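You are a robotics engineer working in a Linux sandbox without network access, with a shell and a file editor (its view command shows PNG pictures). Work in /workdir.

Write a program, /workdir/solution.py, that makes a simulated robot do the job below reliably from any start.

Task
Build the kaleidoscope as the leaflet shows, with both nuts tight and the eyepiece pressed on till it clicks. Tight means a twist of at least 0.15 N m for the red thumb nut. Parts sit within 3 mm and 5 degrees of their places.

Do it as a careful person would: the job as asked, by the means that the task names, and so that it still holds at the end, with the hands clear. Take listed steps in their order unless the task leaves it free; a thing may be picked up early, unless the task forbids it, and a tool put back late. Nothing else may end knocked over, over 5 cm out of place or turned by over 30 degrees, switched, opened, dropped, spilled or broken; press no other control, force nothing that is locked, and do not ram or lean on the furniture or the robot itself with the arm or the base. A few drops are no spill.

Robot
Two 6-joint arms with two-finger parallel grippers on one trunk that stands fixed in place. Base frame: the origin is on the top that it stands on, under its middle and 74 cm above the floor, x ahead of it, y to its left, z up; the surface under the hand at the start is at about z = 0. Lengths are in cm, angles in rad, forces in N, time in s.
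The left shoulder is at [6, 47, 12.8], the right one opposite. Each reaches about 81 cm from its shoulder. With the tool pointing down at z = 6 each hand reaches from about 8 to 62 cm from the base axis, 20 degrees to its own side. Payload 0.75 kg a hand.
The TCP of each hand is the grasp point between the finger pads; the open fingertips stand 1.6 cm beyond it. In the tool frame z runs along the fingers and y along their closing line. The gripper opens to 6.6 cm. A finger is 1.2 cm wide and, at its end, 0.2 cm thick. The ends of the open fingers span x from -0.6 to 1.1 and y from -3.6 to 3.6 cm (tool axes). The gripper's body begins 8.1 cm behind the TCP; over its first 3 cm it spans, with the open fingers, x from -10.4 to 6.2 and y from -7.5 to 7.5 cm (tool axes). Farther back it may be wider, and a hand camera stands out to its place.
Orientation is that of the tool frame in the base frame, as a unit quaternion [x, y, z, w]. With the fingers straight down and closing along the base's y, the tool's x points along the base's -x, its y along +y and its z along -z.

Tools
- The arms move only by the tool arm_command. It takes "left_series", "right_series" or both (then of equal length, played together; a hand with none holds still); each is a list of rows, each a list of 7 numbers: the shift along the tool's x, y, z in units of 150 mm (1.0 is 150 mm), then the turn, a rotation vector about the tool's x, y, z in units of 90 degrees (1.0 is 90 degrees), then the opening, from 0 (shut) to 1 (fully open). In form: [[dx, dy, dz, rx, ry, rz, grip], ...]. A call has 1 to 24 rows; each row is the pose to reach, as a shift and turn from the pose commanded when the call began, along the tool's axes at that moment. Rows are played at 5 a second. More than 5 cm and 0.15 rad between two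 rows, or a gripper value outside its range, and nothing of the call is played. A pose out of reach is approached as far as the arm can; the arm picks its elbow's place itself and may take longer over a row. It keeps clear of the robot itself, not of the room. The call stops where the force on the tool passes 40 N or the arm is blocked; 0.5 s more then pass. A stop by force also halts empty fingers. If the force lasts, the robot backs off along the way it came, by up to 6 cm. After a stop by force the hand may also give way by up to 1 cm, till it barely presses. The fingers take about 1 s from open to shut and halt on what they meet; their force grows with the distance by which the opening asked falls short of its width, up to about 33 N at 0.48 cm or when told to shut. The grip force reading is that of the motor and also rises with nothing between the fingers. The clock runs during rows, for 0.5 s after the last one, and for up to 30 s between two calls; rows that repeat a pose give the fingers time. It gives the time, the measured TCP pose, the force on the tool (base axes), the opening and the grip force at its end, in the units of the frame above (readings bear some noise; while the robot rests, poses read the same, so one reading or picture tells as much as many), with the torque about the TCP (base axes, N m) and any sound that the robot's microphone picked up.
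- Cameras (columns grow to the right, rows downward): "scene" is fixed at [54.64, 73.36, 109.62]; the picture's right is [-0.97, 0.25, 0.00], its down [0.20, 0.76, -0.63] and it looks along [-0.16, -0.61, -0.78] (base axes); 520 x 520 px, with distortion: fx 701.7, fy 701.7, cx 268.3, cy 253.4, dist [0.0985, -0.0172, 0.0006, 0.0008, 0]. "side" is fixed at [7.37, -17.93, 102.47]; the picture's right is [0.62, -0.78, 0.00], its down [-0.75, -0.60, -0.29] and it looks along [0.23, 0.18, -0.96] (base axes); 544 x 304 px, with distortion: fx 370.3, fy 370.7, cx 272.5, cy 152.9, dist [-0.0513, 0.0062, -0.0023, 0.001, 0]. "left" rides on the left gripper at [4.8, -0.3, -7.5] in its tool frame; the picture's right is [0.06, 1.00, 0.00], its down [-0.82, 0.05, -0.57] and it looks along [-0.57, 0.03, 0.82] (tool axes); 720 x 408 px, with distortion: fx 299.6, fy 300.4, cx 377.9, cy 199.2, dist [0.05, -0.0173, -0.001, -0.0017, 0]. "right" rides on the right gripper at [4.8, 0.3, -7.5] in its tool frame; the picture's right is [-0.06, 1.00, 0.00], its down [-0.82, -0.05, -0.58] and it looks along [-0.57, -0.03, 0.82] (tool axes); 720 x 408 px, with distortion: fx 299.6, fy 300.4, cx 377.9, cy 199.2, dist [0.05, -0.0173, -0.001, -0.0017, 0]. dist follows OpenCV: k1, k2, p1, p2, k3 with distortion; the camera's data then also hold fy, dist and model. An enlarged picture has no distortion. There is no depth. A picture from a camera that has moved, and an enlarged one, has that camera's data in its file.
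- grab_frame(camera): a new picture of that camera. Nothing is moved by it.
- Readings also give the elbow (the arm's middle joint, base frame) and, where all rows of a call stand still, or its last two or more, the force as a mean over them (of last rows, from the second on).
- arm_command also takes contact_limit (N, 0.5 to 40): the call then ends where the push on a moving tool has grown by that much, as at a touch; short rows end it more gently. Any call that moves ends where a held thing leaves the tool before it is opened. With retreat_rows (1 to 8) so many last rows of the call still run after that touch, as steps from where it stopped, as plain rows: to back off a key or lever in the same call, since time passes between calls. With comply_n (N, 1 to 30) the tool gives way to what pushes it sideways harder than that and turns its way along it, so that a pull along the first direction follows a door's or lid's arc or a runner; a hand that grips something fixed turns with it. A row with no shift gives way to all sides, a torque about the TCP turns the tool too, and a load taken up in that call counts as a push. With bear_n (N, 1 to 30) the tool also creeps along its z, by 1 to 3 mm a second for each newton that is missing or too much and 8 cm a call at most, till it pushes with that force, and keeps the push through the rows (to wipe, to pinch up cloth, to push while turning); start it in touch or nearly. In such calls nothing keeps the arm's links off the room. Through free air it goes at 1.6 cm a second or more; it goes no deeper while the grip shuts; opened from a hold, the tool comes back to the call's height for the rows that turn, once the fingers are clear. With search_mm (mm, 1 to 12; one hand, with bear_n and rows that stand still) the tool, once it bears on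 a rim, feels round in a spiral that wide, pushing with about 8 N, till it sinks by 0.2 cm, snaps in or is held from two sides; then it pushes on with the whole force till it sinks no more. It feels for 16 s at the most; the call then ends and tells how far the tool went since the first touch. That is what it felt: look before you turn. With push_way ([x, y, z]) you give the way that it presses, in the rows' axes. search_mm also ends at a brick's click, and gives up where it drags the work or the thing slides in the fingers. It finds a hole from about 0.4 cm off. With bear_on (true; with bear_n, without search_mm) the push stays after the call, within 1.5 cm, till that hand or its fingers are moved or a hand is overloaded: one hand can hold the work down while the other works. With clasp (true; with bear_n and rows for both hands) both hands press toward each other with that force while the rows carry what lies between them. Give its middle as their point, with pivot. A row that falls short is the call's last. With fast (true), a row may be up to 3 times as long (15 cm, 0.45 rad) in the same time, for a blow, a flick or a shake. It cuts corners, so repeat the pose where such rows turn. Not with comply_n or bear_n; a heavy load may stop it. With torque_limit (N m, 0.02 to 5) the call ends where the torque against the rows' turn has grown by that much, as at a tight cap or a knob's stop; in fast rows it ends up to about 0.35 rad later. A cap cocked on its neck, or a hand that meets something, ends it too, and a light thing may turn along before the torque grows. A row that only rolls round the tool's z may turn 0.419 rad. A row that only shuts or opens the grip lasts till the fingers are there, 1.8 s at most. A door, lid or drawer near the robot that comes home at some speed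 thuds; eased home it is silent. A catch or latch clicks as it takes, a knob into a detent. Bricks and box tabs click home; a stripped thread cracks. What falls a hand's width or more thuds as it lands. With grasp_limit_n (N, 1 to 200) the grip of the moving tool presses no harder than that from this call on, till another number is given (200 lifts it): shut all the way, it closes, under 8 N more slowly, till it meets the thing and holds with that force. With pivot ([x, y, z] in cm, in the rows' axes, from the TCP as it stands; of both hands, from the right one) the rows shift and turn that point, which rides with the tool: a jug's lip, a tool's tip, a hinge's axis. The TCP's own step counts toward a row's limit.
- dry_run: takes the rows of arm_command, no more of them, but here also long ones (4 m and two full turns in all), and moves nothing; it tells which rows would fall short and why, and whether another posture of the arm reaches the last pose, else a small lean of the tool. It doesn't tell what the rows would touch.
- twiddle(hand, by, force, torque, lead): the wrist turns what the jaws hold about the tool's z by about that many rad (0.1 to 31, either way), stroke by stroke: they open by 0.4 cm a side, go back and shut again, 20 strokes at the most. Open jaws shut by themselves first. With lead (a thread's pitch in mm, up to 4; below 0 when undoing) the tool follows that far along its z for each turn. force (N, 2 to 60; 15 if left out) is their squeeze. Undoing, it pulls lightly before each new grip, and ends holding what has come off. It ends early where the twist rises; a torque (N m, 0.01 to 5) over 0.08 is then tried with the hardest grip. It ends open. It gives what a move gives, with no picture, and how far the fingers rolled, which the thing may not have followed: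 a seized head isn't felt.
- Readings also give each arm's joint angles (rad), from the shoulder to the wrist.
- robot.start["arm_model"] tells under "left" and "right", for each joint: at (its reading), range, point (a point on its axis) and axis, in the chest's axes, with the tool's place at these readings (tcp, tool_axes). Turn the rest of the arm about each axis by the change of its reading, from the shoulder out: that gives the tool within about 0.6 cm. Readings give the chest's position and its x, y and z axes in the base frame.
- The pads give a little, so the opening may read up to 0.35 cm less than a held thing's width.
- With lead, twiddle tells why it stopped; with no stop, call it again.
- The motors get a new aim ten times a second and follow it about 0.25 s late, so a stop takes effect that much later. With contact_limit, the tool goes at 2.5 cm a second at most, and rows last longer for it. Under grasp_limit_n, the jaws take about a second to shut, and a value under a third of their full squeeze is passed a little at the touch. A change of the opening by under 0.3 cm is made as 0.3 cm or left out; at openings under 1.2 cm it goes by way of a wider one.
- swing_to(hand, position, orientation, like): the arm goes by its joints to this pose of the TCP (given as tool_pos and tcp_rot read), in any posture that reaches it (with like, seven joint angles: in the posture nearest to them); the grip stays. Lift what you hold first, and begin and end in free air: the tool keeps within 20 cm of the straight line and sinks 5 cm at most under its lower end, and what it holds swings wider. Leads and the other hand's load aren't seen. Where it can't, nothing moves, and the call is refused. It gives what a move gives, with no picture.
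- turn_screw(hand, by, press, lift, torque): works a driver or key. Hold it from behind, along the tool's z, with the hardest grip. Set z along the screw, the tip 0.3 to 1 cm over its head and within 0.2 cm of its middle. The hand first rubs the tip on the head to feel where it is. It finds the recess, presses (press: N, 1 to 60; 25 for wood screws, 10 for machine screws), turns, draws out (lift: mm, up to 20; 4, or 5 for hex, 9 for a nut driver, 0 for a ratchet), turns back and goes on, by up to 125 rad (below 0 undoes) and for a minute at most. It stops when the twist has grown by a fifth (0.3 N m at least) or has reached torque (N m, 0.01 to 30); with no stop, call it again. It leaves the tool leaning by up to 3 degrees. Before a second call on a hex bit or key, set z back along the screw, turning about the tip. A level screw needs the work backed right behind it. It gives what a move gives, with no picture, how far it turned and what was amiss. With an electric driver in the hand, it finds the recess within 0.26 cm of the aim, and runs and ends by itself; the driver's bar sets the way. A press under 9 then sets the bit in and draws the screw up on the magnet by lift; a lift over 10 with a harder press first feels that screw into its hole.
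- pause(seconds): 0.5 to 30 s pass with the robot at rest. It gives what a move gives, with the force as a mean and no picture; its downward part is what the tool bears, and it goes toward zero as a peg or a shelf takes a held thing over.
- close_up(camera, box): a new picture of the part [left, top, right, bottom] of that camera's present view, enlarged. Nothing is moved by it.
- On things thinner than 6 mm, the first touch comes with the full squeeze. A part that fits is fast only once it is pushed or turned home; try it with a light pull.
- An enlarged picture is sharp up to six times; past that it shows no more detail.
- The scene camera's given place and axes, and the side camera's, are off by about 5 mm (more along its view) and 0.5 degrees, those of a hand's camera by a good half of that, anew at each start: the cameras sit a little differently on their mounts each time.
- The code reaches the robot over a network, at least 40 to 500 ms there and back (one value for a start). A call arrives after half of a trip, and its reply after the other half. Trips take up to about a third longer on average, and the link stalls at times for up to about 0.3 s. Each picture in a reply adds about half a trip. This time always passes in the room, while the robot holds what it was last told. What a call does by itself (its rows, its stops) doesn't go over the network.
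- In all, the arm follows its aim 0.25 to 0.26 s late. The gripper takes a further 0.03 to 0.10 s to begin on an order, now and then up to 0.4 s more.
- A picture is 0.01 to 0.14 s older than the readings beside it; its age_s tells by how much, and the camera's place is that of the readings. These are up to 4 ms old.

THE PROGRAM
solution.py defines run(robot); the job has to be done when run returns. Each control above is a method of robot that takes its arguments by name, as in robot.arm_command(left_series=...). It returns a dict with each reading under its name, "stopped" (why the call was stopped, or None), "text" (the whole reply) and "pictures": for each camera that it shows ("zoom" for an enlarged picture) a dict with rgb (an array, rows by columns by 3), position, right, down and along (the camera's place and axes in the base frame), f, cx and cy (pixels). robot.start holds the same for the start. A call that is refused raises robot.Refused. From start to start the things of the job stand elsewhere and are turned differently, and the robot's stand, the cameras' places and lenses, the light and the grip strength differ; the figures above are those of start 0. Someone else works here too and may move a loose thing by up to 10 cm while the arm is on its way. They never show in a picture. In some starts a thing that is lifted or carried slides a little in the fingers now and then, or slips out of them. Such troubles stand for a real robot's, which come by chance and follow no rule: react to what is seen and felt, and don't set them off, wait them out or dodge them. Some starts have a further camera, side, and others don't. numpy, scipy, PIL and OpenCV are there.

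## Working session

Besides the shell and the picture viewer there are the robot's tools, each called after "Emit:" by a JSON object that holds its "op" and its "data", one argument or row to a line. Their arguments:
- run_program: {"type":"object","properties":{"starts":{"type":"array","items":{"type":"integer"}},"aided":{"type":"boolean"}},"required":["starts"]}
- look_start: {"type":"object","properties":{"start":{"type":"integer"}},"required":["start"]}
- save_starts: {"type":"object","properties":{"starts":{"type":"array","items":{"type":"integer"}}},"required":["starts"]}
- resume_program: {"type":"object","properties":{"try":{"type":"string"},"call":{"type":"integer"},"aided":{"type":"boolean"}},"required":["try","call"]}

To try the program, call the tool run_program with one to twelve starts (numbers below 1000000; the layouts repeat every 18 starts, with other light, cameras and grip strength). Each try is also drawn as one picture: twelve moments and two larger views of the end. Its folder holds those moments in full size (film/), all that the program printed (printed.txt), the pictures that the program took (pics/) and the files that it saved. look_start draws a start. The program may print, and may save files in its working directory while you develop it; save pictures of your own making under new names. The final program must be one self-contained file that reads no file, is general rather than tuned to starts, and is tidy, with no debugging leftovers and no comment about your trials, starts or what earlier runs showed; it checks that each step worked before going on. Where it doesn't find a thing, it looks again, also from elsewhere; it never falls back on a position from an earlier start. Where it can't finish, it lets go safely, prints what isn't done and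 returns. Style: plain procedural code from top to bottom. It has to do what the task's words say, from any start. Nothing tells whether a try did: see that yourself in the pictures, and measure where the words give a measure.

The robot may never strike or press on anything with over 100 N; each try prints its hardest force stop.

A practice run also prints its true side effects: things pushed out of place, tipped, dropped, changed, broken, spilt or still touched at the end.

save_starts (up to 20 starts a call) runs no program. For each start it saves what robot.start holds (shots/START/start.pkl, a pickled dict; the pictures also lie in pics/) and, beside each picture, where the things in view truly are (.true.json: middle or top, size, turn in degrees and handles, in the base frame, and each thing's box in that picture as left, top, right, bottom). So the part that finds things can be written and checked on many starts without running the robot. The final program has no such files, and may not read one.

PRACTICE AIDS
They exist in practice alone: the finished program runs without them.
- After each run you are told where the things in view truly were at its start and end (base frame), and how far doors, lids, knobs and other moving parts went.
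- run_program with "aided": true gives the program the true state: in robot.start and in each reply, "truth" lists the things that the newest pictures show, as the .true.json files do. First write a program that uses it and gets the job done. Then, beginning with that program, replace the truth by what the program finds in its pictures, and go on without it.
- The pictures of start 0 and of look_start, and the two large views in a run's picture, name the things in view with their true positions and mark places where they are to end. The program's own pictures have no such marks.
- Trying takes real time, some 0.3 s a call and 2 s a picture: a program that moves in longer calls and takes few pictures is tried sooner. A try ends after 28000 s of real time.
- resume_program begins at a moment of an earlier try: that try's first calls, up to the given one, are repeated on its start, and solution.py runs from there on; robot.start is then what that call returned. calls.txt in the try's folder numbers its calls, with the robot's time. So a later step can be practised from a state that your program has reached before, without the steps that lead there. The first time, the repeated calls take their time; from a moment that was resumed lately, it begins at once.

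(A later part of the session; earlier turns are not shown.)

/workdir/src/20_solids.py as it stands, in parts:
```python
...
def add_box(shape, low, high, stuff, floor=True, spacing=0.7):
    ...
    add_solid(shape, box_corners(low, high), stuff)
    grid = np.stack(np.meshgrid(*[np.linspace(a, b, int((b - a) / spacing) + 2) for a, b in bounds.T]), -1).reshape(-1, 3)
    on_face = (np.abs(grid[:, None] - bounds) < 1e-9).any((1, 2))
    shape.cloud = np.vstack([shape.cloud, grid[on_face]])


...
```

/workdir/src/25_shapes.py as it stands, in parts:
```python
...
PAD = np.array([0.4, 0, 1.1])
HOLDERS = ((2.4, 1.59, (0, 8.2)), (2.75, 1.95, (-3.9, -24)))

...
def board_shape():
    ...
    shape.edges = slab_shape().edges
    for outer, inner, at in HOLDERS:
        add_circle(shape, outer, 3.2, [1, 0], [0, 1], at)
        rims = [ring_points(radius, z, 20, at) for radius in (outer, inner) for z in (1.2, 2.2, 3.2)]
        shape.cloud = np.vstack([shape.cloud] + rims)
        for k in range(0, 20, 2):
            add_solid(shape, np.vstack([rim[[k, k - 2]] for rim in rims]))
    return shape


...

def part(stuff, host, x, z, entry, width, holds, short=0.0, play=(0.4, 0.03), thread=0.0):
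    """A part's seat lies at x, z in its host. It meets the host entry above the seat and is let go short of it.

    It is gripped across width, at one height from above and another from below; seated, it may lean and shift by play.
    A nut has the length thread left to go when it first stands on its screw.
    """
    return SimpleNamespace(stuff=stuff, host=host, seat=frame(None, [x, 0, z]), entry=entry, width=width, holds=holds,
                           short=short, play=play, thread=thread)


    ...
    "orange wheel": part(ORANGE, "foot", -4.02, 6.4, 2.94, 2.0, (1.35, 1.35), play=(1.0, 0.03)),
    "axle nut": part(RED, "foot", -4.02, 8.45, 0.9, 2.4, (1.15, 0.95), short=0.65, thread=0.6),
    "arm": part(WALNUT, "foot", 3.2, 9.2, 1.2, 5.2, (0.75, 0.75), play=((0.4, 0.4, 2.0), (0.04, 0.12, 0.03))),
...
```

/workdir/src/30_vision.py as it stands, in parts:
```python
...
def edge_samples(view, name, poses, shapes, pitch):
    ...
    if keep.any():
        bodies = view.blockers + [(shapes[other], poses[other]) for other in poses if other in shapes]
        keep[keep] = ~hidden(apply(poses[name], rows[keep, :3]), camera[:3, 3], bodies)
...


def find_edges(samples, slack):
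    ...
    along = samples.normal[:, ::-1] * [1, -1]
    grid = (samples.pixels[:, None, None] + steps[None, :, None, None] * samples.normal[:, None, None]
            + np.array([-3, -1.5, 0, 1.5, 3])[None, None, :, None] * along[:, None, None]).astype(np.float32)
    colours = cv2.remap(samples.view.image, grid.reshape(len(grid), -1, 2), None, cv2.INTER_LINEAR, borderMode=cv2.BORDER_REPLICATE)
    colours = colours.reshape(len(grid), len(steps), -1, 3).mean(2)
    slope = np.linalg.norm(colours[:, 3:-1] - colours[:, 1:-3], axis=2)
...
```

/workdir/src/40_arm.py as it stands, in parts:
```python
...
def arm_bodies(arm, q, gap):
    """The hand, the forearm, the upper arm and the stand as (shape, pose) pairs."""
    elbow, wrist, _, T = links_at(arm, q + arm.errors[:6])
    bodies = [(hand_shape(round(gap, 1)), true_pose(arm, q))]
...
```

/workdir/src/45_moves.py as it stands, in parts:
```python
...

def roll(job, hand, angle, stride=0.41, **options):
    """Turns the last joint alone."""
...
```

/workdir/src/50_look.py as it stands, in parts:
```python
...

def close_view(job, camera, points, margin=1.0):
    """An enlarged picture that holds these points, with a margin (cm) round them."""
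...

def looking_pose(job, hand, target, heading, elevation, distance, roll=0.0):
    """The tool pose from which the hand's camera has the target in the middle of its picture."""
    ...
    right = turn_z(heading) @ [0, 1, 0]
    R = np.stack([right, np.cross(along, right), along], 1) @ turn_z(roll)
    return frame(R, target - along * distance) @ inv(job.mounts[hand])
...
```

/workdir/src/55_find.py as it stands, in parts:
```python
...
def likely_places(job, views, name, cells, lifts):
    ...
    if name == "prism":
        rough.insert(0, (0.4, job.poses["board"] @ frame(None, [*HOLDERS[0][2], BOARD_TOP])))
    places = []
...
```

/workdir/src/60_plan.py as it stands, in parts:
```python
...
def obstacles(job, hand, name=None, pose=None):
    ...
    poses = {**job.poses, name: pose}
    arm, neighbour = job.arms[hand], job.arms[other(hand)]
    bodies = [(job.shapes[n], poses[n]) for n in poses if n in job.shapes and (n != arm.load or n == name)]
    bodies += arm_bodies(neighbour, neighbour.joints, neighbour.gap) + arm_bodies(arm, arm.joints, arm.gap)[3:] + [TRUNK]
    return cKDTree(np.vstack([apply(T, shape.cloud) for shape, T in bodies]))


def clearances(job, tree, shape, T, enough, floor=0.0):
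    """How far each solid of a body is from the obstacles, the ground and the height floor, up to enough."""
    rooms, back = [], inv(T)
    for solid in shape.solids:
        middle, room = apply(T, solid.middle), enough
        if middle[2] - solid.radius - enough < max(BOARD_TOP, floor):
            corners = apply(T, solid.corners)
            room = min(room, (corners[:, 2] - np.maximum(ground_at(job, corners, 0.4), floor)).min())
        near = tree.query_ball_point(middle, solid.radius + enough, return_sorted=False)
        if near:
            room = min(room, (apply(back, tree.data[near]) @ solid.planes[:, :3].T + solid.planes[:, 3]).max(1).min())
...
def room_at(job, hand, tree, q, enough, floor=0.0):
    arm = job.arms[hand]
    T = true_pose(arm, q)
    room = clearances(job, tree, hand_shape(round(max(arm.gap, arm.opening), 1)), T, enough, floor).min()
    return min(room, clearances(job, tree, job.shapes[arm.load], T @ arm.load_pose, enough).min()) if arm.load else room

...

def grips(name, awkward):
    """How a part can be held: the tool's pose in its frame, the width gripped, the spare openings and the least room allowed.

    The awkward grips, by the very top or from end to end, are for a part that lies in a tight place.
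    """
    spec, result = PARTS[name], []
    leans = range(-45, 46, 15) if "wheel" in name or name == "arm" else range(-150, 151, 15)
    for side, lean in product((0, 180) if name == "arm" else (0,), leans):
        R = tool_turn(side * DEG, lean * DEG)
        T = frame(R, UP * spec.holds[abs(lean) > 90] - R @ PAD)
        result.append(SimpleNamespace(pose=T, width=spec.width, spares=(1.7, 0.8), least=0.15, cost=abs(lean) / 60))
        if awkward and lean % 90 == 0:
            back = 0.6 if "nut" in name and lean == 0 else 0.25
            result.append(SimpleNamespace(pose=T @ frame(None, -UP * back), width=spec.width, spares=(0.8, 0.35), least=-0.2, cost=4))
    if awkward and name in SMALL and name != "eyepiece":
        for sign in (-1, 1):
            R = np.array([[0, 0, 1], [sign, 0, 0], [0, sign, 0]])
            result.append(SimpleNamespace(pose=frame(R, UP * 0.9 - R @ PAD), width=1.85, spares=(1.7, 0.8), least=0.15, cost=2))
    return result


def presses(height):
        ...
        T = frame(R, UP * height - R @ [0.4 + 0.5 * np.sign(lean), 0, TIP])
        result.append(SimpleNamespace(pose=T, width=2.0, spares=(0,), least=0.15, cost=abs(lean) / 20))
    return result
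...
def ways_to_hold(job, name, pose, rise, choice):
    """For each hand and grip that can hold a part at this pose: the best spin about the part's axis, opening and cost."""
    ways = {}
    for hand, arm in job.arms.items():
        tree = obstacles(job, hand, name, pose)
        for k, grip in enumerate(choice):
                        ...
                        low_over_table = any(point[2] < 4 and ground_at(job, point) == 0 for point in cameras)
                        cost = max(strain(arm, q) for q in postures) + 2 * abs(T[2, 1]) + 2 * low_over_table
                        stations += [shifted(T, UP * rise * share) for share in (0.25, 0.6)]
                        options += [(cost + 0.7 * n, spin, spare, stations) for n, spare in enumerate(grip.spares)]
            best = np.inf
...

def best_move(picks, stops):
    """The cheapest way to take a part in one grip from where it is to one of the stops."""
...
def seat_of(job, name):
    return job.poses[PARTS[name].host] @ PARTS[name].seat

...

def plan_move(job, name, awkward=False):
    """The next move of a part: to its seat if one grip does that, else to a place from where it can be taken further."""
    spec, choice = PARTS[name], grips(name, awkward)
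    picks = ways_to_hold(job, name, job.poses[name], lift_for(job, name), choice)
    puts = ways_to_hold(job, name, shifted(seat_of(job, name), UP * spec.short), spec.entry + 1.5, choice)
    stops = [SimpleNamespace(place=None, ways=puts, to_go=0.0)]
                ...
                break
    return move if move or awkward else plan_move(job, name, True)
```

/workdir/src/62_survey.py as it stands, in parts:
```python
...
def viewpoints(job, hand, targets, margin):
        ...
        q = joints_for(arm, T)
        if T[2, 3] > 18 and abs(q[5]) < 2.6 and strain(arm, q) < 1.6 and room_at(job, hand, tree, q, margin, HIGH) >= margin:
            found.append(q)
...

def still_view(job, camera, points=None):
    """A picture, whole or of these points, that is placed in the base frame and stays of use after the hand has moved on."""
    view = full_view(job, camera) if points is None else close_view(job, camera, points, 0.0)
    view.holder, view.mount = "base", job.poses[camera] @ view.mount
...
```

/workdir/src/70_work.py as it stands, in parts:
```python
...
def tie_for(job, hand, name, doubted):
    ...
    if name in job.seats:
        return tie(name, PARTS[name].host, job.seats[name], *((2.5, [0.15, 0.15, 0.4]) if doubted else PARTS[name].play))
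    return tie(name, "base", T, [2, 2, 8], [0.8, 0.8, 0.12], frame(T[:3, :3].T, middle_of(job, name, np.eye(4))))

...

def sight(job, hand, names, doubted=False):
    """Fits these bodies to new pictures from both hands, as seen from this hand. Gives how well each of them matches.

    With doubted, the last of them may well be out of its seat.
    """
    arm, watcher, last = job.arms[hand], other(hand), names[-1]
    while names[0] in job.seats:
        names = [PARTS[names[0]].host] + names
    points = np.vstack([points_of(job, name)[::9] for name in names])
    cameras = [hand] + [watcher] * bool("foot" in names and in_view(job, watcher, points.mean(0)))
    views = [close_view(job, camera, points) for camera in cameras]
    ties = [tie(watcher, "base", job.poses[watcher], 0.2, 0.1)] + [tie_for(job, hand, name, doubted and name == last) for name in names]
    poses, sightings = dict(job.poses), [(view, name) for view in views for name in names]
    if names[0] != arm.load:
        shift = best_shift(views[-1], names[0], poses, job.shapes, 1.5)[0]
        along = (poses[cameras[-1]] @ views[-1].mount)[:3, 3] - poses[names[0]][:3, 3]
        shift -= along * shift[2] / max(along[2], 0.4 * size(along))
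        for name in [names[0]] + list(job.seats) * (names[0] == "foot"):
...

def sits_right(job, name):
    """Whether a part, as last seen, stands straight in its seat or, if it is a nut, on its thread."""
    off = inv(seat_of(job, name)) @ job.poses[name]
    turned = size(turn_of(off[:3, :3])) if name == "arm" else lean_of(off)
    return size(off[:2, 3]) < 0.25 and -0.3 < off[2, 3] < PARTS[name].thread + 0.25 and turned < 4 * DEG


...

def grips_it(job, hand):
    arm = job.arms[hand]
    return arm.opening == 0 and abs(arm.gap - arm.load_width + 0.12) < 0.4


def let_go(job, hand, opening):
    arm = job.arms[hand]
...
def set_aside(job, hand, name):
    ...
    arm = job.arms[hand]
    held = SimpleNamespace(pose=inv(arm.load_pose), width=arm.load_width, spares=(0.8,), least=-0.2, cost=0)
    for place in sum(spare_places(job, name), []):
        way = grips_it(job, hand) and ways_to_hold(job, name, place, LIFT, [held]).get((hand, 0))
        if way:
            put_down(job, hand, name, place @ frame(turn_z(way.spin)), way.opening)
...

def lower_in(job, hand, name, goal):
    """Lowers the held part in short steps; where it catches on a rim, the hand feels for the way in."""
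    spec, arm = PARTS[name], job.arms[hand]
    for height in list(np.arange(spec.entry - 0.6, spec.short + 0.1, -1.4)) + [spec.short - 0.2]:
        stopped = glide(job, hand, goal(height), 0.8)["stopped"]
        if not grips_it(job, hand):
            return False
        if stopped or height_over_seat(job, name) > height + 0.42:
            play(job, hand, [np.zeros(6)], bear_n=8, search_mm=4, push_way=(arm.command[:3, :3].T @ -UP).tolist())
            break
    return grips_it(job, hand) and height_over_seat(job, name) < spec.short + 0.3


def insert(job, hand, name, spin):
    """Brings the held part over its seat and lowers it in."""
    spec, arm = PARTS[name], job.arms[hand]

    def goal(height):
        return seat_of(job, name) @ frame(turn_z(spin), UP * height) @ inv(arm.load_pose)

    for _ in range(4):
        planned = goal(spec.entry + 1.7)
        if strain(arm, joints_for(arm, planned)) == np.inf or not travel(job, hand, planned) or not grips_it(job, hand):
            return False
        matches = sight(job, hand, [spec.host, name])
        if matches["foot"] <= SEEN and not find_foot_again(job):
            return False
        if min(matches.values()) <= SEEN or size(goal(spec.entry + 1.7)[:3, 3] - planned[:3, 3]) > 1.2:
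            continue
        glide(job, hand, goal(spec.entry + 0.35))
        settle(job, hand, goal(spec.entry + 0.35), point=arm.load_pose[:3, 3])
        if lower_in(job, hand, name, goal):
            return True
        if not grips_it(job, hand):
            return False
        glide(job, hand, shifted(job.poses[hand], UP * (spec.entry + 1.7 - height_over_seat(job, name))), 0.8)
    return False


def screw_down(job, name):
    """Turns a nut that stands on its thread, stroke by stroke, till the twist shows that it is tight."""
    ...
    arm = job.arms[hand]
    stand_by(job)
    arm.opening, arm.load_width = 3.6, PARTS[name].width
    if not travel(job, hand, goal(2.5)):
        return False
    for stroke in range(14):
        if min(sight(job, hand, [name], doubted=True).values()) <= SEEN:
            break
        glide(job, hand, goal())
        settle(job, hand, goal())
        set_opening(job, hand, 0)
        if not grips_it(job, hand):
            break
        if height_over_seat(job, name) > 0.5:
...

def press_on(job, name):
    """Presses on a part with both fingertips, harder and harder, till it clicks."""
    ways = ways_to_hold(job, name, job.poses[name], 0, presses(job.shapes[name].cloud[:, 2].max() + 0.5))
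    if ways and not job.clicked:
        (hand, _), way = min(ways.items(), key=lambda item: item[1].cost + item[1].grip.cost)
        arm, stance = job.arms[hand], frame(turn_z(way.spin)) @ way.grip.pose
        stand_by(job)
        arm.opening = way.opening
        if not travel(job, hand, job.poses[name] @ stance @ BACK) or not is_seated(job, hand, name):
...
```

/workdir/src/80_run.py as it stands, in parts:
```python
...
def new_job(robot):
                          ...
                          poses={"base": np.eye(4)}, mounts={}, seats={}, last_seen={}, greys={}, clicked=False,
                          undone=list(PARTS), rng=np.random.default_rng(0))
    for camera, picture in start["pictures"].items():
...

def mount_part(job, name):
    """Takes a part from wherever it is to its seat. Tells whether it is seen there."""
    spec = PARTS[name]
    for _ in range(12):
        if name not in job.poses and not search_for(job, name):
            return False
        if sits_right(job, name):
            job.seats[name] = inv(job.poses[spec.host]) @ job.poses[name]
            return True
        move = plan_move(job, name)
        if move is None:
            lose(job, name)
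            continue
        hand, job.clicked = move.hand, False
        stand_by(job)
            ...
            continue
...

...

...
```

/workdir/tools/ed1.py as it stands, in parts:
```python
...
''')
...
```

```bash
cd /workdir && awk '/do_step arm/{f=1} /mount_part post nut/{f=0} f' runs/020_start3/log.txt | grep -v "look_round\|stops so far: [0-9], the hardest at [0-9]* N'\]$\|search_for\|best_pose" | sed 's/ cpu.*//; s/  */ /g; s/(the readings.*//' | cut -c1-170 | head -60; grep -h "passed its limit\|blocked" runs/020_start5/log.txt -B3 -A2 | cut -c1-200
```

```text
 740 #483 do_step arm -> True
 740 #483 plan_move post nut True -> right lean 0 cost 5.7 open 3.2 place None
 740 #483 plan_move post nut -> right lean 0 cost 5.7 open 3.2 place None
 750 #486 sight d41 right post nut 0.82/10 mm[-0.9 -0.4 -0.3] deg[-0.1 -0.3 -0. ]
 757 #492 settle False 5 [0.6 0.1 4.8]
 760 #495 LOSE post nut [ 44.25 -34.61 1.17] truth ([44.5, -34.2, 1.9], -148.0, 0, [1.0, 2.8])
 760 #495 pick_up post nut right lean 0 cost 5.7 open 3.2 place None -> False
 800 #518 plan_move post nut True -> right lean 0 cost 5.7 open 3.2 place None
 800 #518 plan_move post nut -> right lean 0 cost 5.7 open 3.2 place None
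 806 #520 sight d44 right post nut 0.81/10 mm[-0.9 -0.3 -0.1] deg[ 0.2 0.1 -0. ]
 813 #526 settle False 5 [1.6 1.8 4.3]
 816 #529 LOSE post nut [ 44.25 -34.61 1.21] truth ([44.6, -34.2, 1.9], -148.0, 0, [1.0, 2.8])
 816 #529 pick_up post nut right lean 0 cost 5.7 open 3.2 place None -> False
 867 #555 plan_move post nut True -> right lean 0 cost 5.7 open 3.2 place None
 867 #555 plan_move post nut -> right lean 0 cost 5.7 open 3.2 place None
 873 #557 sight d47 right post nut 0.82/9 mm[-0.2 -0.6 -0. ] deg[-0.5 -0.8 -0. ]
 875 #558 ! arm_command ['stops so far: 1, the hardest at 47 N', 'stopped in row 4 (right hand): the force on the tool passed its limit at 47 N 
 878 #561 LOSE post nut [ 44.32 -34.62 1.21] truth ([44.6, -34.2, 1.9], -148.0, 0, [1.0, 2.8])
 878 #561 pick_up post nut right lean 0 cost 5.7 open 3.2 place None -> False
 923 #586 plan_move post nut True -> right lean 0 cost 5.7 open 3.2 place None
 923 #586 plan_move post nut -> right lean 0 cost 5.7 open 3.2 place None
 930 #588 sight d50 right post nut 0.81/11 mm[-0.9 -0.3 -0.4] deg[0.1 0.1 0. ]
 937 #594 settle False 5 [-2.3 -0.5 4.2]
 940 #597 LOSE post nut [ 44.25 -34.61 1.19] truth ([44.6, -34.2, 1.9], -148.0, 0, [1.0, 2.8])
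 940 #597 pick_up post nut right lean 0 cost 5.7 open 3.2 place None -> False
 988 #623 plan_move post nut True -> right lean 0 cost 5.6 open 3.2 place None
 988 #623 plan_move post nut -> right lean 0 cost 5.6 open 3.2 place None
 995 #625 sight d53 right post nut 0.83/9 mm[-0.5 -0.3 -0.3] deg[ 0.3 -0.2 -0.1]
1002 #631 settle False 5 [5.1 3.3 1.8]
1005 #634 LOSE post nut [ 44.3 -34.6 1.18] truth ([44.5, -34.1, 2.1], -147.0, 18, [0.7, 3.4])
1005 #634 pick_up post nut right lean 0 cost 5.6 open 3.2 place None -> False
1052 #660 plan_move post nut True -> right lean 0 cost 6.1 open 3.2 place None
1052 #660 plan_move post nut -> right lean 0 cost 6.1 open 3.2 place None
1060 #662 sight d56 right post nut 0.81/12 mm[-0.3 -0.5 0.7] deg[ 0.1 0. -0.2]
1062 #663 ! arm_command ['stops so far: 2, the hardest at 48 N', 'stopped in row 5 (right hand): the force on the tool passed its limit at 48 N 
1065 #666 LOSE post nut [ 44.51 -34.7 1.55] truth ([44.5, -34.1, 2.1], -147.0, 18, [0.7, 3.4])
1065 #666 pick_up post nut right lean 0 cost 6.1 open 3.2 place None -> False
1112 #692 plan_move post nut True -> right lean 0 cost 6.0 open 3.2 place None
1112 #692 plan_move post nut -> right lean 0 cost 6.0 open 3.2 place None
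1118 #694 sight d59 right post nut 0.79/11 mm[-0.8 -0.2 0.3] deg[ 0.4 0.4 -1. ]
1122 #697 settle True 2 [ 0.9 0.7 -0.2]
1125 #699 pick_up post nut right lean 0 cost 6.0 open 3.2 place None -> True
1128 #700 ! arm_command ['heard: thud', 'stops so far: 2, the hardest at 48 N', 'stopped in row 12 (right hand): the held thing left the tool; the commanded pose is now t
1128 #700 travel right [ 35.89 -16.55 17.15] -> False
1128 #700 insert right post nut 2.356194490192345 -> False
1130 #703 LOSE post nut [ 35.43 -17.18 17.35] truth ([35.5, -5.8, 10.4], -168.0, 0, [9.5, 11.2])
1130 #703 set_aside right post nut -> None
1194 #740 plan_move post nut -> right lean 75 cost 3.0 open 4.1 place None
1200 #742 sight d63 right post nut 0.78/14 mm[ 0.5 -0.4 0.5] deg[ 0.3 1. -0. ]
1206 #747 settle True 4 [0.1 0.1 0. ]
1210 #749 pick_up post nut right lean 75 cost 3.0 open 4.1 place None -> True
1218 #753 sight d64 right foot 0.79/88 mm[ 1.2 -0.1 1.1] deg[ 0.3 0.1 -0. ] | post nut 0.82/24 mm[-0.2 0.5 0.3] deg[ 0.1 -0.3 0.1]
1223 #757 settle True 3 [-0.2 -0.3 0.3]
1224 #758 glide err mm [ 0.2 -0.3 0.6] over seat 0.52 F [-1.8, -1.3, 4.5] T [-0.07, -0.01, -0.03] gap 2.25
1224 #758 insert right post nut -2.6179938779914944 -> True
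1227 #762 sight d65 right foot 0.77/108 mm[ 0.4 -0.6 0.2] deg[ 0.1 -0.3 0. ] | post nut 0.80/29 mm[ 0.5 -0.7 -0.3] deg[-0.3 1.2 0. ]
1227 #764 is_seated post nut True [0.06 0.02 0.52] lean 1.0 truth ([35.7, -16.6, 13.1], 18.0, 0, [12.2, 14.0]) foot ([35.6, -9.8, 6.8], -89.0, 0, [1.0, 12.5])
 948 #516       best_pose axle nut 0.33 [67.73 54.82  2.47] lean 88
 960 #525     look_round d48 6
 960 #525       best_pose axle nut 0.20 [28.33  3.55  4.46] lean 5
 974 #532         ! arm_command ['stops so far: 1, the hardest at 40 N', 'stopped in row 13 (left hand): the force on the tool passed its limit at 40 N (the readings are from after the stop); the comm
 974 #532     travel left [63.59 58.65 19.22] 2.5 -> False cpu 0.0
 975 #533         ! swing_to ['stops so far: 1, the hardest at 40 N']
```

```bash
cd /workdir && sed -n '530,533p' runs/020_start5/calls.txt | cut -c1-300; ./py tools/sv.py 020_start5 48; python3 -c "
from PIL import Image
a=Image.open('/workdir/view/sv.png'); a.resize((a.width*2//3,a.height*2//3)).save('/workdir/view/sv.png')"
```

```text
530 970.1 s arm_command
531 970.3 s close_up
532 973.8 s arm_command
533 974.7 s swing_to
```

View /workdir/runs/020_start5/film.png

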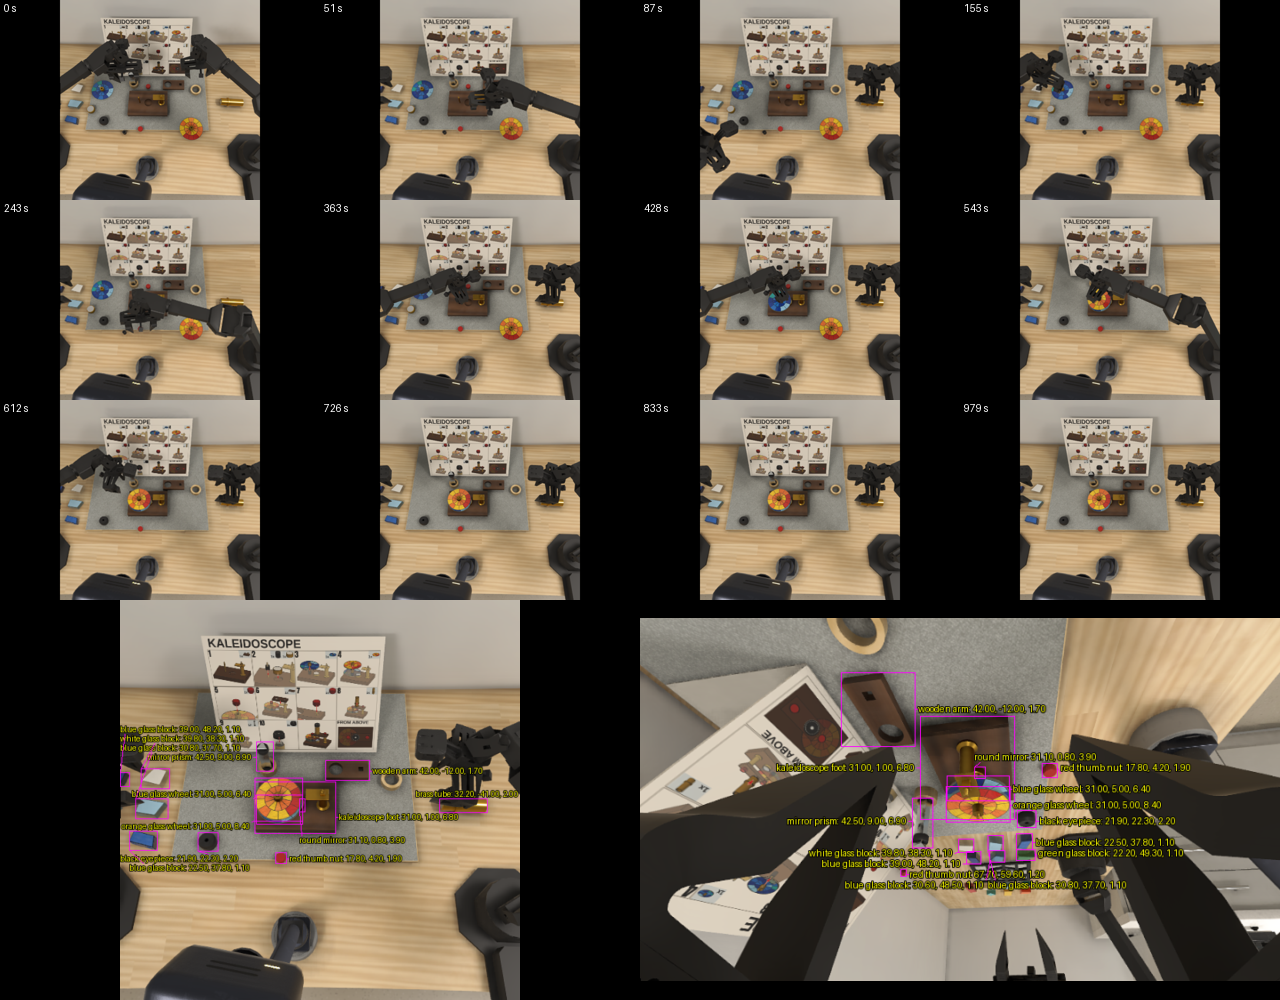

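```bash
cd /workdir && grep -h "is_seated tube" runs/020_*/log.txt | python3 -c "
import sys,re,numpy as np
for l in sys.stdin:
    m=re.search(r'truth (\(.*\)) foot (\(.*\))',l); t,f=eval(m[1]),eval(m[2]); a=np.radians(f[1]); d=np.array(t[0][:2])-f[0][:2]
    print(np.round([d@[np.cos(a),np.sin(a)],d@[-np.sin(a),np.cos(a)]],2),end=' ')
"
cp -r src /tmp/src_ctx6
cat > /tmp/ed2.py <<'E'
import sys; sys.path.insert(0,'/workdir/tools')
from ed1 import sub
sub('25_shapes.py',
'HOLDERS = ((2.4, 1.59, (0, 8.2)), (2.75, 1.95, (-3.9, -24)))','HOLDERS = ((2.4, 1.59, 3.2, (0, 8.0)), (2.7, 1.9, 2.95, (-3.5, -24.5)))',
'''    for outer, inner, at in HOLDERS:
        add_circle(shape, outer, 3.2, [1, 0], [0, 1], at)
        rims = [ring_points(radius, z, 20, at) for radius in (outer, inner) for z in (1.2, 2.2, 3.2)]
''','''    for outer, inner, top, at in HOLDERS:
        add_circle(shape, outer, top, [1, 0], [0, 1], at)
        rims = [ring_points(radius, z, 40, at) for radius in (outer, inner) for z in (1.2, 2.2, top)]
''',
'''        for k in range(0, 20, 2):
            add_solid(shape, np.vstack([rim[[k, k - 2]] for rim in rims]))
''','''        for k in range(0, 40, 4):
            add_solid(shape, np.vstack([rim[[k, k - 4]] for rim in rims]))
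''',
'short=0.0, play=(0.4, 0.03), thread=0.0):','hold_x=0.0, short=0.0, leeway=(0.4, 0.03), thread=0.0):',
'''It is gripped across width, at one height from above and another from below; seated, it may lean and shift by play.
    A nut has''','''It is gripped across width at hold_x, at one height from above and another from below. Seated, it may lean and
    shift by leeway. A nut has''',
'short=short, play=play, thread','hold_x=hold_x, short=short, leeway=leeway, thread',
' play=(',' leeway=(','short=0.65','short=0.47','(0.75, 0.75), leeway','(0.75, 0.75), hold_x=3.3, leeway')
sub('55_find.py','*HOLDERS[0][2]','*HOLDERS[0][3]')
sub('20_solids.py','''    grid = np.stack(np.meshgrid''','''    lattice = np.stack(np.meshgrid''','np.abs(grid[:, None] - bounds)','np.abs(lattice[:, None] - bounds)','grid[on_face]','lattice[on_face]')
sub('30_vision.py','[(shapes[other], poses[other]) for other in poses if other in shapes]','[(shapes[n], poses[n]) for n in poses if n in shapes]',
'''    grid = (samples.pixels[:, None, None] + steps[None, :, None, None] * samples.normal[:, None, None]
            + np''','''    spots = (samples.pixels[:, None, None] + steps[None, :, None, None] * samples.normal[:, None, None]
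             + np''','grid.reshape(len(grid), -1, 2)','spots.reshape(len(spots), -1, 2)','colours.reshape(len(grid)','colours.reshape(len(spots)')
sub('50_look.py','distance, roll=0.0)','distance, cant=0.0)','@ turn_z(roll)','@ turn_z(cant)')
sub('40_arm.py','elbow, wrist, _, T = links_at(arm, q + arm.errors[:6])','elbow, wrist = links_at(arm, q + arm.errors[:6])[:2]')
sub('60_plan.py',
'''    """How far each solid of a body is from the obstacles, the ground and the height floor, up to enough."""
    rooms, back = [], inv(T)
    for solid in shape.solids:
        middle, room = apply(T, solid.middle), enough
        if middle[2] - solid.radius - enough < max(BOARD_TOP, floor):
            corners = apply(T, solid.corners)
            room = min(room, (corners[:, 2] - np.maximum(ground_at(job, corners, 0.4), floor)).min())
        near = tree.query_ball_point(middle, solid.radius + enough, return_sorted=False)
''','''    """How far each solid of a body is from the obstacles, the ground, the height floor and a wall behind the board, up to enough."""
    rooms, back, wall = [], inv(T), job.poses["board"][0] @ [25, 0, 0, 1]
    for solid in shape.solids:
        corners = apply(T, solid.corners)
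        room = min(enough, wall - corners[:, 0].max())
        if corners[:, 2].min() - enough < max(BOARD_TOP, floor):
            room = min(room, (corners[:, 2] - np.maximum(ground_at(job, corners, 0.4), floor)).min())
        near = tree.query_ball_point(apply(T, solid.middle), solid.radius + enough, return_sorted=False)
''',
'''def grips(name, awkward):
    """How a part can be held: the tool's pose in its frame, the width gripped, the spare openings and the least room allowed.

    The awkward grips, by the very top or from end to end, are for a part that lies in a tight place.
    """
    spec, result = PARTS[name], []
    leans = range(-45, 46, 15) if "wheel" in name or name == "arm" else range(-150, 151, 15)
    for side, lean in product((0, 180) if name == "arm" else (0,), leans):
        R = tool_turn(side * DEG, lean * DEG)
        T = frame(R, UP * spec.holds[abs(lean) > 90] - R @ PAD)
        result.append(SimpleNamespace(pose=T, width=spec.width, spares=(1.7, 0.8), least=0.15, cost=abs(lean) / 60))
        if awkward and lean % 90 == 0:
            back = 0.6 if "nut" in name and lean == 0 else 0.25
            result.append(SimpleNamespace(pose=T @ frame(None, -UP * back), width=spec.width, spares=(0.8, 0.35), least=-0.2, cost=4))
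    if awkward and name in SMALL and name != "eyepiece":
        for sign in (-1, 1):
            R = np.array([[0, 0, 1], [sign, 0, 0], [0, sign, 0]])
            result.append(SimpleNamespace(pose=frame(R, UP * 0.9 - R @ PAD), width=1.85, spares=(1.7, 0.8), least=0.15, cost=2))
    return result
''','''def new_grip(pose, width, cost, spares=(1.7, 0.8), least=0.15):
    """The tool's pose in a part's frame, the width gripped, the spare openings to choose from and the least room for a finger."""
    return SimpleNamespace(pose=pose, width=width, cost=cost, spares=spares, least=least)


def grips(name):
    """The firm grips of a part, and the awkward ones, by its very top or from end to end, that get it out of a tight place."""
    spec, firm, awkward = PARTS[name], [], []
    leans = range(-45, 46, 15) if "wheel" in name or name == "arm" else range(-150, 151, 15)
    for side, lean in product((0, 180) if name == "arm" else (0,), leans):
        R = tool_turn(side * DEG, lean * DEG)
        T = frame(R, [spec.hold_x, 0, spec.holds[abs(lean) > 90]] - R @ PAD)
        firm.append(new_grip(T, spec.width, abs(lean) / 60))
        if lean % 90 == 0:
            back = 0.6 if spec.thread and lean == 0 else 0.25
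            awkward.append(new_grip(T @ frame(None, -UP * back), spec.width, 4, (0.8, 0.35), -0.2))
    if name in SMALL and name != "eyepiece":
        for sign in (-1, 1):
            R = np.array([[0, 0, 1], [sign, 0, 0], [0, sign, 0]])
            awkward.append(new_grip(frame(R, UP * 0.9 - R @ PAD), 1.85, 2))
    return firm, awkward
''',
'result.append(SimpleNamespace(pose=T, width=2.0, spares=(0,), least=0.15, cost=abs(lean) / 20))','result.append(new_grip(T, 2.0, abs(lean) / 20, (0,)))',
'''the best spin about the part's axis, opening and cost."""''','''the best spin about the part's axis, opening and cost.

    The more tries with this part have failed, the more chance has a say, so that the next try differs.
    """''',
'''+ 2 * low_over_table
''','''+ 2 * low_over_table
                        cost += job.rng.uniform(0, 0.4 * job.failures)
''',
'''def best_move(''','''def way_as_held(job, hand, pose, rise):
    """How a hand can have its load at this pose, just as it holds it now; None if it can't, or if the load has slipped out."""
    arm = job.arms[hand]
    held = new_grip(inv(arm.load_pose), arm.load_width, 0, least=0)
    return ways_to_hold(job, arm.load, pose, rise, [held]).get((hand, 0)) if grips_it(job, hand) else None


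def best_move(''',
'''def plan_move(job, name, awkward=False):''','''def plan_move(job, name, tight=False):''',
'''    spec, choice = PARTS[name], grips(name, awkward)
    picks''','''    spec, (firm, awkward) = PARTS[name], grips(name)
    choice = firm + awkward * tight
    picks''',
'spec.entry + 1.5, choice)','spec.entry + 1.5, firm)',
'return move if move or awkward else','return move if move or tight else')
sub('45_moves.py','''def roll(job''','''def grips_it(job, hand):
    arm = job.arms[hand]
    return arm.opening == 0 and abs(arm.gap - arm.load_width + 0.12) < 0.4


def roll(job''')
sub('62_survey.py','if T[2, 3] > 18 and abs(q[5]) < 2.6','if T[2, 3] > 18 and abs(T[1, 3]) < 55 and abs(q[5]) < 2.6',
'''    arm = job.arms[hand]
    camera = true_pose(arm, q) @ job.mounts[hand]
    x, y, z = apply(inv(camera), cells).T
    bodies = arm_bodies(arm, q, FULL_GAP)[:1] + [(job''','''    arm, neighbour = job.arms[hand], job.arms[other(hand)]
    camera = true_pose(arm, q) @ job.mounts[hand]
    x, y, z = apply(inv(camera), cells).T
    bodies = arm_bodies(arm, q, FULL_GAP)[:1] + arm_bodies(neighbour, neighbour.joints, neighbour.gap)[:2]
    bodies += [(job''')
sub('70_work.py',
'''        return tie(name, PARTS[name].host, job.seats[name], *((2.5, [0.15, 0.15, 0.4]) if doubted else PARTS[name].play))
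''','''        spec = PARTS[name]
        leeway = (2.5, [0.15, 0.15, 0.4]) if doubted else spec.leeway
        return tie(name, spec.host, job.seats[name], *leeway, frame(None, [spec.hold_x, 0, spec.holds[0]]))
''',
'''def sight(job, hand, names, doubted=False):
    """Fits these bodies to new pictures from both hands, as seen from this hand. Gives how well each of them matches.

    With doubted, the last of them may well be out of its seat.
    """
    arm, watcher, last = job.arms[hand], other(hand), names[-1]
    while names[0] in job.seats:
        names = [PARTS[names[0]].host] + names
    points = np.vstack([points_of(job, name)[::9] for name in names])
    cameras = [hand] + [watcher] * bool("foot" in names and in_view(job, watcher, points.mean(0)))
    views = [close_view(job, camera, points) for camera in cameras]
    ties = [tie(watcher, "base", job.poses[watcher], 0.2, 0.1)] + [tie_for(job, hand, name, doubted and name == last) for name in names]
    poses, sightings = dict(job.poses), [(view, name) for view in views for name in names]
    if names[0] != arm.load:
        shift = best_shift(views[-1], names[0], poses, job.shapes, 1.5)[0]
        along = (poses[cameras[-1]] @ views[-1].mount)[:3, 3] - poses[names[0]][:3, 3]
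''','''def step_aside(job, hand, names):
    """Takes a watching hand to where its camera adds most to what it sees of these bodies now. Tells whether it got there."""
    arm, tree, options = job.arms[hand], obstacles(job, hand), []
    groups = [points_of(job, name)[::9] for name in names]
    known = [0.01 * np.eye(3) + sighting_gain(job, hand, arm.joints, points).mean(0) for points in groups]
    for heading, elevation in product(range(20, 150, 20), (30, 42, 55)):
        T = looking_pose(job, hand, groups[-1].mean(0), -np.sign(arm.shoulder[1]) * heading * DEG, elevation * DEG, 40)
        q = readings_for(arm, T)
        if strain(arm, q) < 2 and room_at(job, hand, tree, q, 4, HIGH - 2) >= 4:
            gains = [sighting_gain(job, hand, q, points).mean(0) for points in groups]
            options.append((np.linalg.slogdet(np.add(known, gains))[1].sum(), T))
    return bool(options) and travel(job, hand, max(options, key=lambda option: option[0])[1], 3)


def sight(job, hand, names, doubted=False):
    """Fits these bodies to new pictures, as seen from this hand. Gives how well each of them matches.

    At the foot the other hand looks too, from two sides if a part is held there. With doubted, the last of the bodies
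    may well be out of its seat.
    """
    arm, watcher, last, views = job.arms[hand], other(hand), names[-1], []
    while names[0] in job.seats:
        names = [PARTS[names[0]].host] + names
    points = np.vstack([points_of(job, name)[::9] for name in names])
    if "foot" in names and in_view(job, watcher, points.mean(0)):
        views.append(still_view(job, watcher, points, 1.0))
    if "foot" in names and last == arm.load and step_aside(job, watcher, names[-2:]):
        views.append(still_view(job, watcher, points, 1.0))
    for k, view in enumerate(views):
        view.holder = k
    ties = [tie(view.holder, "base", np.eye(4), 0.2, 0.1, view.mount) for view in views]
    views.append(close_view(job, hand, points))
    ties += [tie_for(job, hand, name, doubted and name == last) for name in names]
    poses, sightings = {**job.poses, 0: np.eye(4), 1: np.eye(4)}, [(view, name) for view in views for name in names]
    if names[0] != arm.load:
        shift = best_shift(views[0], names[0], poses, job.shapes, 1.5)[0]
        along = (poses[views[0].holder] @ views[0].mount)[:3, 3] - poses[names[0]][:3, 3]
''',
'''def sits_right(job, name):
    """Whether a part, as last seen, stands straight in its seat or, if it is a nut, on its thread."""
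    off = inv(seat_of(job, name)) @ job.poses[name]
    turned = size(turn_of(off[:3, :3])) if name == "arm" else lean_of(off)
    return size(off[:2, 3]) < 0.25 and -0.3 < off[2, 3] < PARTS[name].thread + 0.25 and turned < 4 * DEG
''','''def sits_right(job, name, held=False):
    """Whether a part, as last seen, stands straight in its seat or on its thread; if it is held, whether it may be let go."""
    spec, off = PARTS[name], inv(seat_of(job, name)) @ job.poses[name]
    hold = np.array([spec.hold_x, 0, spec.holds[0]])
    x, y, height = apply(off, hold) - hold
    turned = size(turn_of(off[:3, :3])) if name == "arm" else lean_of(off)
    return np.hypot(x, y) < 0.25 and -0.3 < height < (spec.short if held else spec.thread) + 0.25 and turned < 4 * DEG
''',
'''def grips_it(job, hand):
    arm = job.arms[hand]
    return arm.opening == 0 and abs(arm.gap - arm.load_width + 0.12) < 0.4


''','',
'''    held = SimpleNamespace(pose=inv(arm.load_pose), width=arm.load_width, spares=(0.8,), least=-0.2, cost=0)
    for place in sum(spare_places(job, name), []):
        way = grips_it(job, hand) and ways_to_hold(job, name, place, LIFT, [held]).get((hand, 0))
''','''    for place in sum(spare_places(job, name), []):
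        way = arm.load and way_as_held(job, hand, place, LIFT)
''')
p='/workdir/src/70_work.py'; s=open(p).read()
a=s.index('def lower_in'); b=s.index('def press_on')
s=s[:a]+'''def lower_in(job, hand, name, goal):
    """Lowers the held part in short steps, with a feel for the way in if it catches. Tells whether it is seen to be in."""
    spec, arm = PARTS[name], job.arms[hand]
    heights = spec.entry - np.cumsum([0.6, 0.5] + [1.4] * 8)
    caught = any(glide(job, hand, goal(height), 0.8)["stopped"] or height_over_seat(job, name) > height + 0.42
                 for height in [*heights[heights > spec.short + 0.1], spec.short - 0.2])
    for feeling in (True,) if caught else (False, True):
        if feeling and grips_it(job, hand):
            play(job, hand, [np.zeros(6)], bear_n=8, search_mm=4, push_way=(arm.command[:3, :3].T @ -UP).tolist())
        if not grips_it(job, hand) or height_over_seat(job, name) > spec.short + 0.6:
            break
        if min(sight(job, hand, [spec.host, name]).values()) > SEEN and sits_right(job, name, held=True):
            return True
    return False


def insert(job, hand, name):
    """Brings the held part over its seat, lowers it in and lets go of it. Tells whether it got that far."""
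    spec, arm = PARTS[name], job.arms[hand]
    hover = spec.entry + 1.7

    def goal(height):
        return seat_of(job, name) @ frame(turn_z(way.spin), UP * height) @ inv(arm.load_pose)

    for _ in range(5):
        way = way_as_held(job, hand, shifted(seat_of(job, name), UP * spec.short), spec.entry + 1.5)
        if not way or not travel(job, hand, goal(hover)) or not grips_it(job, hand):
            return False
        planned, matches = goal(hover), sight(job, hand, [spec.host, name])
        if matches["foot"] <= SEEN and not find_foot_again(job):
            return False
        if min(matches.values()) <= SEEN or size(pose_error(inv(planned) @ goal(hover)) * [7, 7, 7, 1, 1, 1]) > 1.2:
            continue
        glide(job, hand, goal(spec.entry + 0.35))
        settle(job, hand, goal(spec.entry + 0.35), point=apply(arm.load_pose, [spec.hold_x, 0, 0]))
        if lower_in(job, hand, name, goal):
            job.seats[name] = spec.seat @ frame(turn_z(way.spin), UP * spec.thread)
            let_go(job, hand, way.opening)
            carry_mounted(job)
            return True
        job.failures += 1
        glide(job, hand, shifted(job.poses[hand], UP * (hover - height_over_seat(job, name))), 0.8)
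    return False


def wring(job, hand):
    """Presses on the held nut and turns it in small steps. Tells whether the wrist comes to bear the twist of a tight one."""
    follow(job, hand, [job.arms[hand].joints], push=-UP * 6)
    return any(roll(job, hand, 0.05)[hand + "_ft_torque"][2] > 0.25 for _ in range(16))


def screw_down(job, name):
    """Turns a nut down its thread in long strokes. Where the twist stops one of them, it takes a new grip and wrings it tight."""
    def goal(height=0.0):
        nut = apply(seat_of(job, name), UP * (height_over_seat(job, name) + height + 0.35 + TIP))
        q = readings_for(arm, frame(tool_turn(0), nut) @ small_pose(arm.errors[6:12]))
        return true_pose(arm, np.append(q[:5], -2.8))

    hand = min(HANDS, key=lambda h: size(job.poses[name][:3, 3] - job.arms[h].shoulder))
    arm, snug, tight = job.arms[hand], False, False
    stand_by(job)
    arm.opening, arm.load_width = 3.6, PARTS[name].width
    if not travel(job, hand, goal(2.5)):
        return False
    for _ in range(14):
        if min(sight(job, hand, [name], doubted=True).values()) <= SEEN:
            break
        glide(job, hand, goal())
        settle(job, hand, goal())
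        set_opening(job, hand, 0)
        tight = snug and grips_it(job, hand) and wring(job, hand)
        if tight or not grips_it(job, hand):
            break
        if height_over_seat(job, name) > 0.5:
            follow(job, hand, [arm.joints], push=-UP * 4)
        snug = bool(roll(job, hand, 2.8 - arm.joints[5], torque_limit=0.25)["stopped"])
        set_opening(job, hand, 3.3)
        roll(job, hand, -2.8 - arm.joints[5])
    let_go(job, hand, 3.4)
    return is_seated(job, hand, name) and tight and height_over_seat(job, name) < 0.2


'''+s[b:]
open(p,'w').write(s)
sub('70_work.py','''till it clicks."""
    ways =''','''till it clicks."""
    stand_by(job)
    ways =''','''way.grip.pose
        stand_by(job)
''','''way.grip.pose
''')
sub('62_survey.py','def still_view(job, camera, points=None):','def still_view(job, camera, points=None, margin=0.0):','close_view(job, camera, points, 0.0)','close_view(job, camera, points, margin)')
sub('50_look.py','def close_view(job, camera, points, margin=1.0)','def close_view(job, camera, points, margin)')
sub('70_work.py','views.append(close_view(job, hand, points))','views.append(close_view(job, hand, points, 1.0))')
sub('80_run.py','undone=list(PARTS), rng','undone=list(PARTS), failures=0, rng',
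'''        move = plan_move(job, name)
        if move is None:
            lose(job, name)
            continue
        hand, job.clicked = move.hand, False
        stand_by(job)
        if not pick_up(job, name, move):
            continue
        if move.place is not None:
            put_down(job, hand, name, move.place @ frame(turn_z(move.spin)), move.release)
        elif insert(job, hand, name, move.spin):
            job.seats[name] = spec.seat @ frame(turn_z(move.spin), UP * spec.thread)
            let_go(job, hand, move.release)
            carry_mounted(job)
            if is_seated(job, hand, name):
                return True
        if job.arms[hand].load:
            set_aside(job, hand, name)
''','''        stand_by(job)
        move, job.clicked = plan_move(job, name), False
        if move is None:
            lose(job, name)
        elif not pick_up(job, name, move):
            job.failures += 1
        elif move.place is not None:
            put_down(job, move.hand, name, move.place @ frame(turn_z(move.spin)), move.release)
        elif insert(job, move.hand, name) and is_seated(job, move.hand, name):
            return True
        free_hands(job)
''',
'''    spec = PARTS[name]
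    for _ in range(12):''','''    job.failures = 0
    for _ in range(12):''','job.poses[spec.host]','job.poses[PARTS[name].host]',
'''def clear_hands(job):
    for hand, arm in job.arms.items():
        if arm.load:
            set_aside(job, hand, arm.load)
''','''def clear_hands(job):
    free_hands(job)
''','''def mount_part''','''def free_hands(job):
    for hand, arm in job.arms.items():
        if arm.load:
            set_aside(job, hand, arm.load)


def mount_part''')
E
./py /tmp/ed2.py && cat src/*.py > /tmp/all.py && ./py tools/lint.py /tmp/all.py s; cat tools/p1.py
```

```text
[ 0.19 -0.05] [0.2 0.1] [0.21 0.08] [0.1  0.01] [ 0.2 -0. ] [ 0.18 -0.09] undefined set()
unused set()
longest line 147 lines 1908
from dev import *
from lay import things
load(globals(),'00','10','20','25','30','40','45','50','55','60','62','70')
TRUE={'spacer':'black spacer','mirror':'round mirror','blue wheel':'blue glass wheel','orange wheel':'orange glass wheel','arm':'wooden arm','tube':'brass tube','prism':'mirror prism','axle nut':'red thumb nut','post nut':'red thumb nut','eyepiece':'black eyepiece'}
def fake(k):
    s=pickle.load(open(f'shots/{k}/start.pkl','rb')); th=things(k)
    job=SimpleNamespace(arms={h:new_arm(s,h) for h in HANDS},poses={'base':np.eye(4)},shapes=all_shapes(),seats={},clicked=False,mounts={})
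    take_readings(job,s)
    g=lambda n:[t for t in th if n in t['name']]
    b=g('board')[0]; job.poses['board']=job.poses['leaflet']=frame(turn_z((b['yaw']+90)*DEG),[*b['centre'][:2],0]); f=g('foot')[0]; job.poses['foot']=frame(turn_z(f['yaw']*DEG),[*f['centre'][:2],1])
    for n,tn in TRUE.items():
        t=g(tn)[n=='post nut']; H=job.shapes[n].cloud[:,2].max()
        job.poses[n]=frame(turn_z(t['yaw']*DEG)@turn_y(t['tilt']*DEG),t['centre'])@frame(None,[0,0,-H/2])
    for h,arm in job.arms.items():
        job.mounts[h]=arm.read_mount; T=looking_pose(job,h,job.poses['foot'][:3,3]+UP*7,(-80 if h=='left' else 80)*DEG,33*DEG,44); set_reading(job,h,T)
    return job
if __name__=='__main__':
  for k in map(int,sys.argv[1:]):
    job=fake(k); o=[]; t0=time.time()
    for n in PARTS:
        s=n+':'
        for hop in range(4):
            m=plan_move(job,n)
            if m is None: s+=' NONE'; break
            s+=' %s%.0f(%.1f)%s'%(m.hand[0],np.arccos(np.clip(-m.grip[2,2],-1,1))/DEG,m.cost,'' if m.place is None else '>%d,%d/%d'%(*m.place[:2,3],lean_of(m.place)/DEG))
            if m.place is None: break
            job.poses[n]=m.place
        job.poses[n]=seat_of(job,n); o.append(s)
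    print(k,'%.0fs'%(time.time()-t0),'; '.join(o),flush=True)
```

```bash
cd /workdir && sed -i 's/leeway=((0.4, 0.4, 2.0), (0.04, 0.12, 0.03))/leeway=((0.4, 0.4, 2.0), 0.04)/' src/25_shapes.py && sed -i 's/clicked=False,mounts={})/clicked=False,mounts={},failures=0,rng=np.random.default_rng(0))/' tools/p1.py && (./py tools/p1.py 0 1 2 3 4 5 6 7 8 > /tmp/o1 2>&1 & ./py tools/p1.py 9 10 11 12 13 14 15 16 17 > /tmp/o2 2>&1; wait); cat /tmp/o1 /tmp/o2 | sed 's/ wheel//g; s/spacer/sp/; s/mirror/mi/; s/orange/or/; s/eyepiece/eye/; s/ nut//g'
```

```text
0 5s sp: l15(2.2); mi: l15(2.5); blue: l15(3.0); or: r0(1.8); axle: l90(8.6)>14,-6/90 r60(2.9); arm: r0(2.2); post: r0(1.2); tube: r15(1.7); prism: r45(2.6); eye: l30(2.6)
1 5s sp: l0(1.9); mi: r0(2.2); blue: l0(2.5); or: r0(2.5); axle: r75(4.3); arm: r0(1.8); post: l90(8.5)>14,-6/90 r60(2.8); tube: r15(1.8); prism: l45(2.5); eye: l30(2.4)
2 3s sp: l0(1.8); mi: l15(2.6); blue: l0(2.4); or: r0(2.6); axle: l15(1.7); arm: r0(2.5); post: l75(3.3); tube: r15(1.7); prism: r30(2.5); eye: l30(2.2)
3 4s sp: l15(2.5); mi: l30(2.6); blue: l15(3.3); or: r0(1.8); axle: r15(1.7); arm: r0(3.0); post: r0(7.5)>14,-6/0 r0(1.1); tube: r0(1.5); prism: r30(1.9); eye: l45(2.6)
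4 3s sp: l0(1.4); mi: l0(1.7); blue: l0(1.9); or: r15(3.4); axle: r45(4.3); arm: r0(2.3); post: l90(5.9); tube: r30(2.1); prism: l30(2.2); eye: l15(1.9)
5 3s sp: l0(1.4); mi: l0(1.6); blue: l0(1.7); or: r15(3.1); axle: r15(2.4); arm: r0(2.1); post: r0(1.3); tube: r60(3.5); prism: l30(1.9); eye: l15(1.8)
6 3s sp: l0(1.4); mi: l0(1.9); blue: l0(1.9); or: r0(1.9); axle: r0(1.3); arm: r0(2.1); post: r0(1.3); tube: r0(1.6); prism: r30(1.9); eye: l30(2.3)
7 3s sp: l15(3.4); mi: l0(4.2); blue: r30(4.4); or: r0(1.7); axle: l30(2.3); arm: r0(2.4); post: l0(1.3); tube: r75(2.9); prism: r30(2.2); eye: l30(2.1)
8 3s sp: l30(2.9); mi: r0(1.7); blue: l15(3.2); or: r0(1.9); axle: l15(1.9); arm: r0(2.1); post: r0(1.1); tube: r75(3.1); prism: r30(2.1); eye: l45(2.9)
9 5s sp: l60(7.4); mi: l0(1.6); blue: l0(1.8); or: r15(3.1); axle: r90(9.4); arm: r0(2.1); post: r15(2.7); tube: r15(1.8); prism: l30(1.9); eye: l15(1.7)
10 4s sp: l15(2.2); mi: l15(3.3); blue: l0(1.8); or: r0(2.1); axle: l0(1.4); arm: r0(2.1); post: r0(1.1); tube: r15(1.7); prism: l30(2.0); eye: l15(1.7)
11 3s sp: l0(1.2); mi: l0(1.5); blue: l0(1.7); or: r15(3.1); axle: l0(1.2); arm: r0(2.1); post: l15(1.9); tube: r15(1.8); prism: l30(2.0); eye: l15(1.7)
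12 3s sp: l0(1.2); mi: r0(2.6); blue: l0(1.8); or: r0(2.5); axle: l0(1.2); arm: r0(2.1); post: l15(2.2); tube: r15(1.7); prism: l30(2.0); eye: l15(1.9)
13 3s sp: l0(1.2); mi: l15(2.8); blue: l0(1.7); or: r15(3.2); axle: l0(1.5); arm: r0(2.1); post: r90(5.9); tube: r60(2.6); prism: l30(1.9); eye: l15(1.6)
14 3s sp: l15(2.0); mi: l15(2.5); blue: l15(3.0); or: r0(2.2); axle: r15(1.6); arm: r0(2.1); post: r0(1.1); tube: r15(1.7); prism: r30(2.2); eye: l30(2.3)
15 3s sp: l0(1.2); mi: r15(2.8); blue: l0(1.8); or: r15(3.1); axle: l15(1.7); arm: r0(2.1); post: r0(1.2); tube: r60(2.6); prism: l30(1.9); eye: l15(1.7)
16 3s sp: l0(1.6); mi: l0(2.5); blue: l0(1.9); or: r0(2.0); axle: r15(1.7); arm: r0(2.1); post: r0(1.4); tube: r0(1.6); prism: r30(1.9); eye: l30(2.3)
17 3s sp: l15(2.2); mi: l0(2.1); blue: l0(1.7); or: r15(3.1); axle: r15(1.8); arm: r0(2.1); post: r15(1.6); tube: r15(1.8); prism: l30(1.9); eye: l15(1.6)
```

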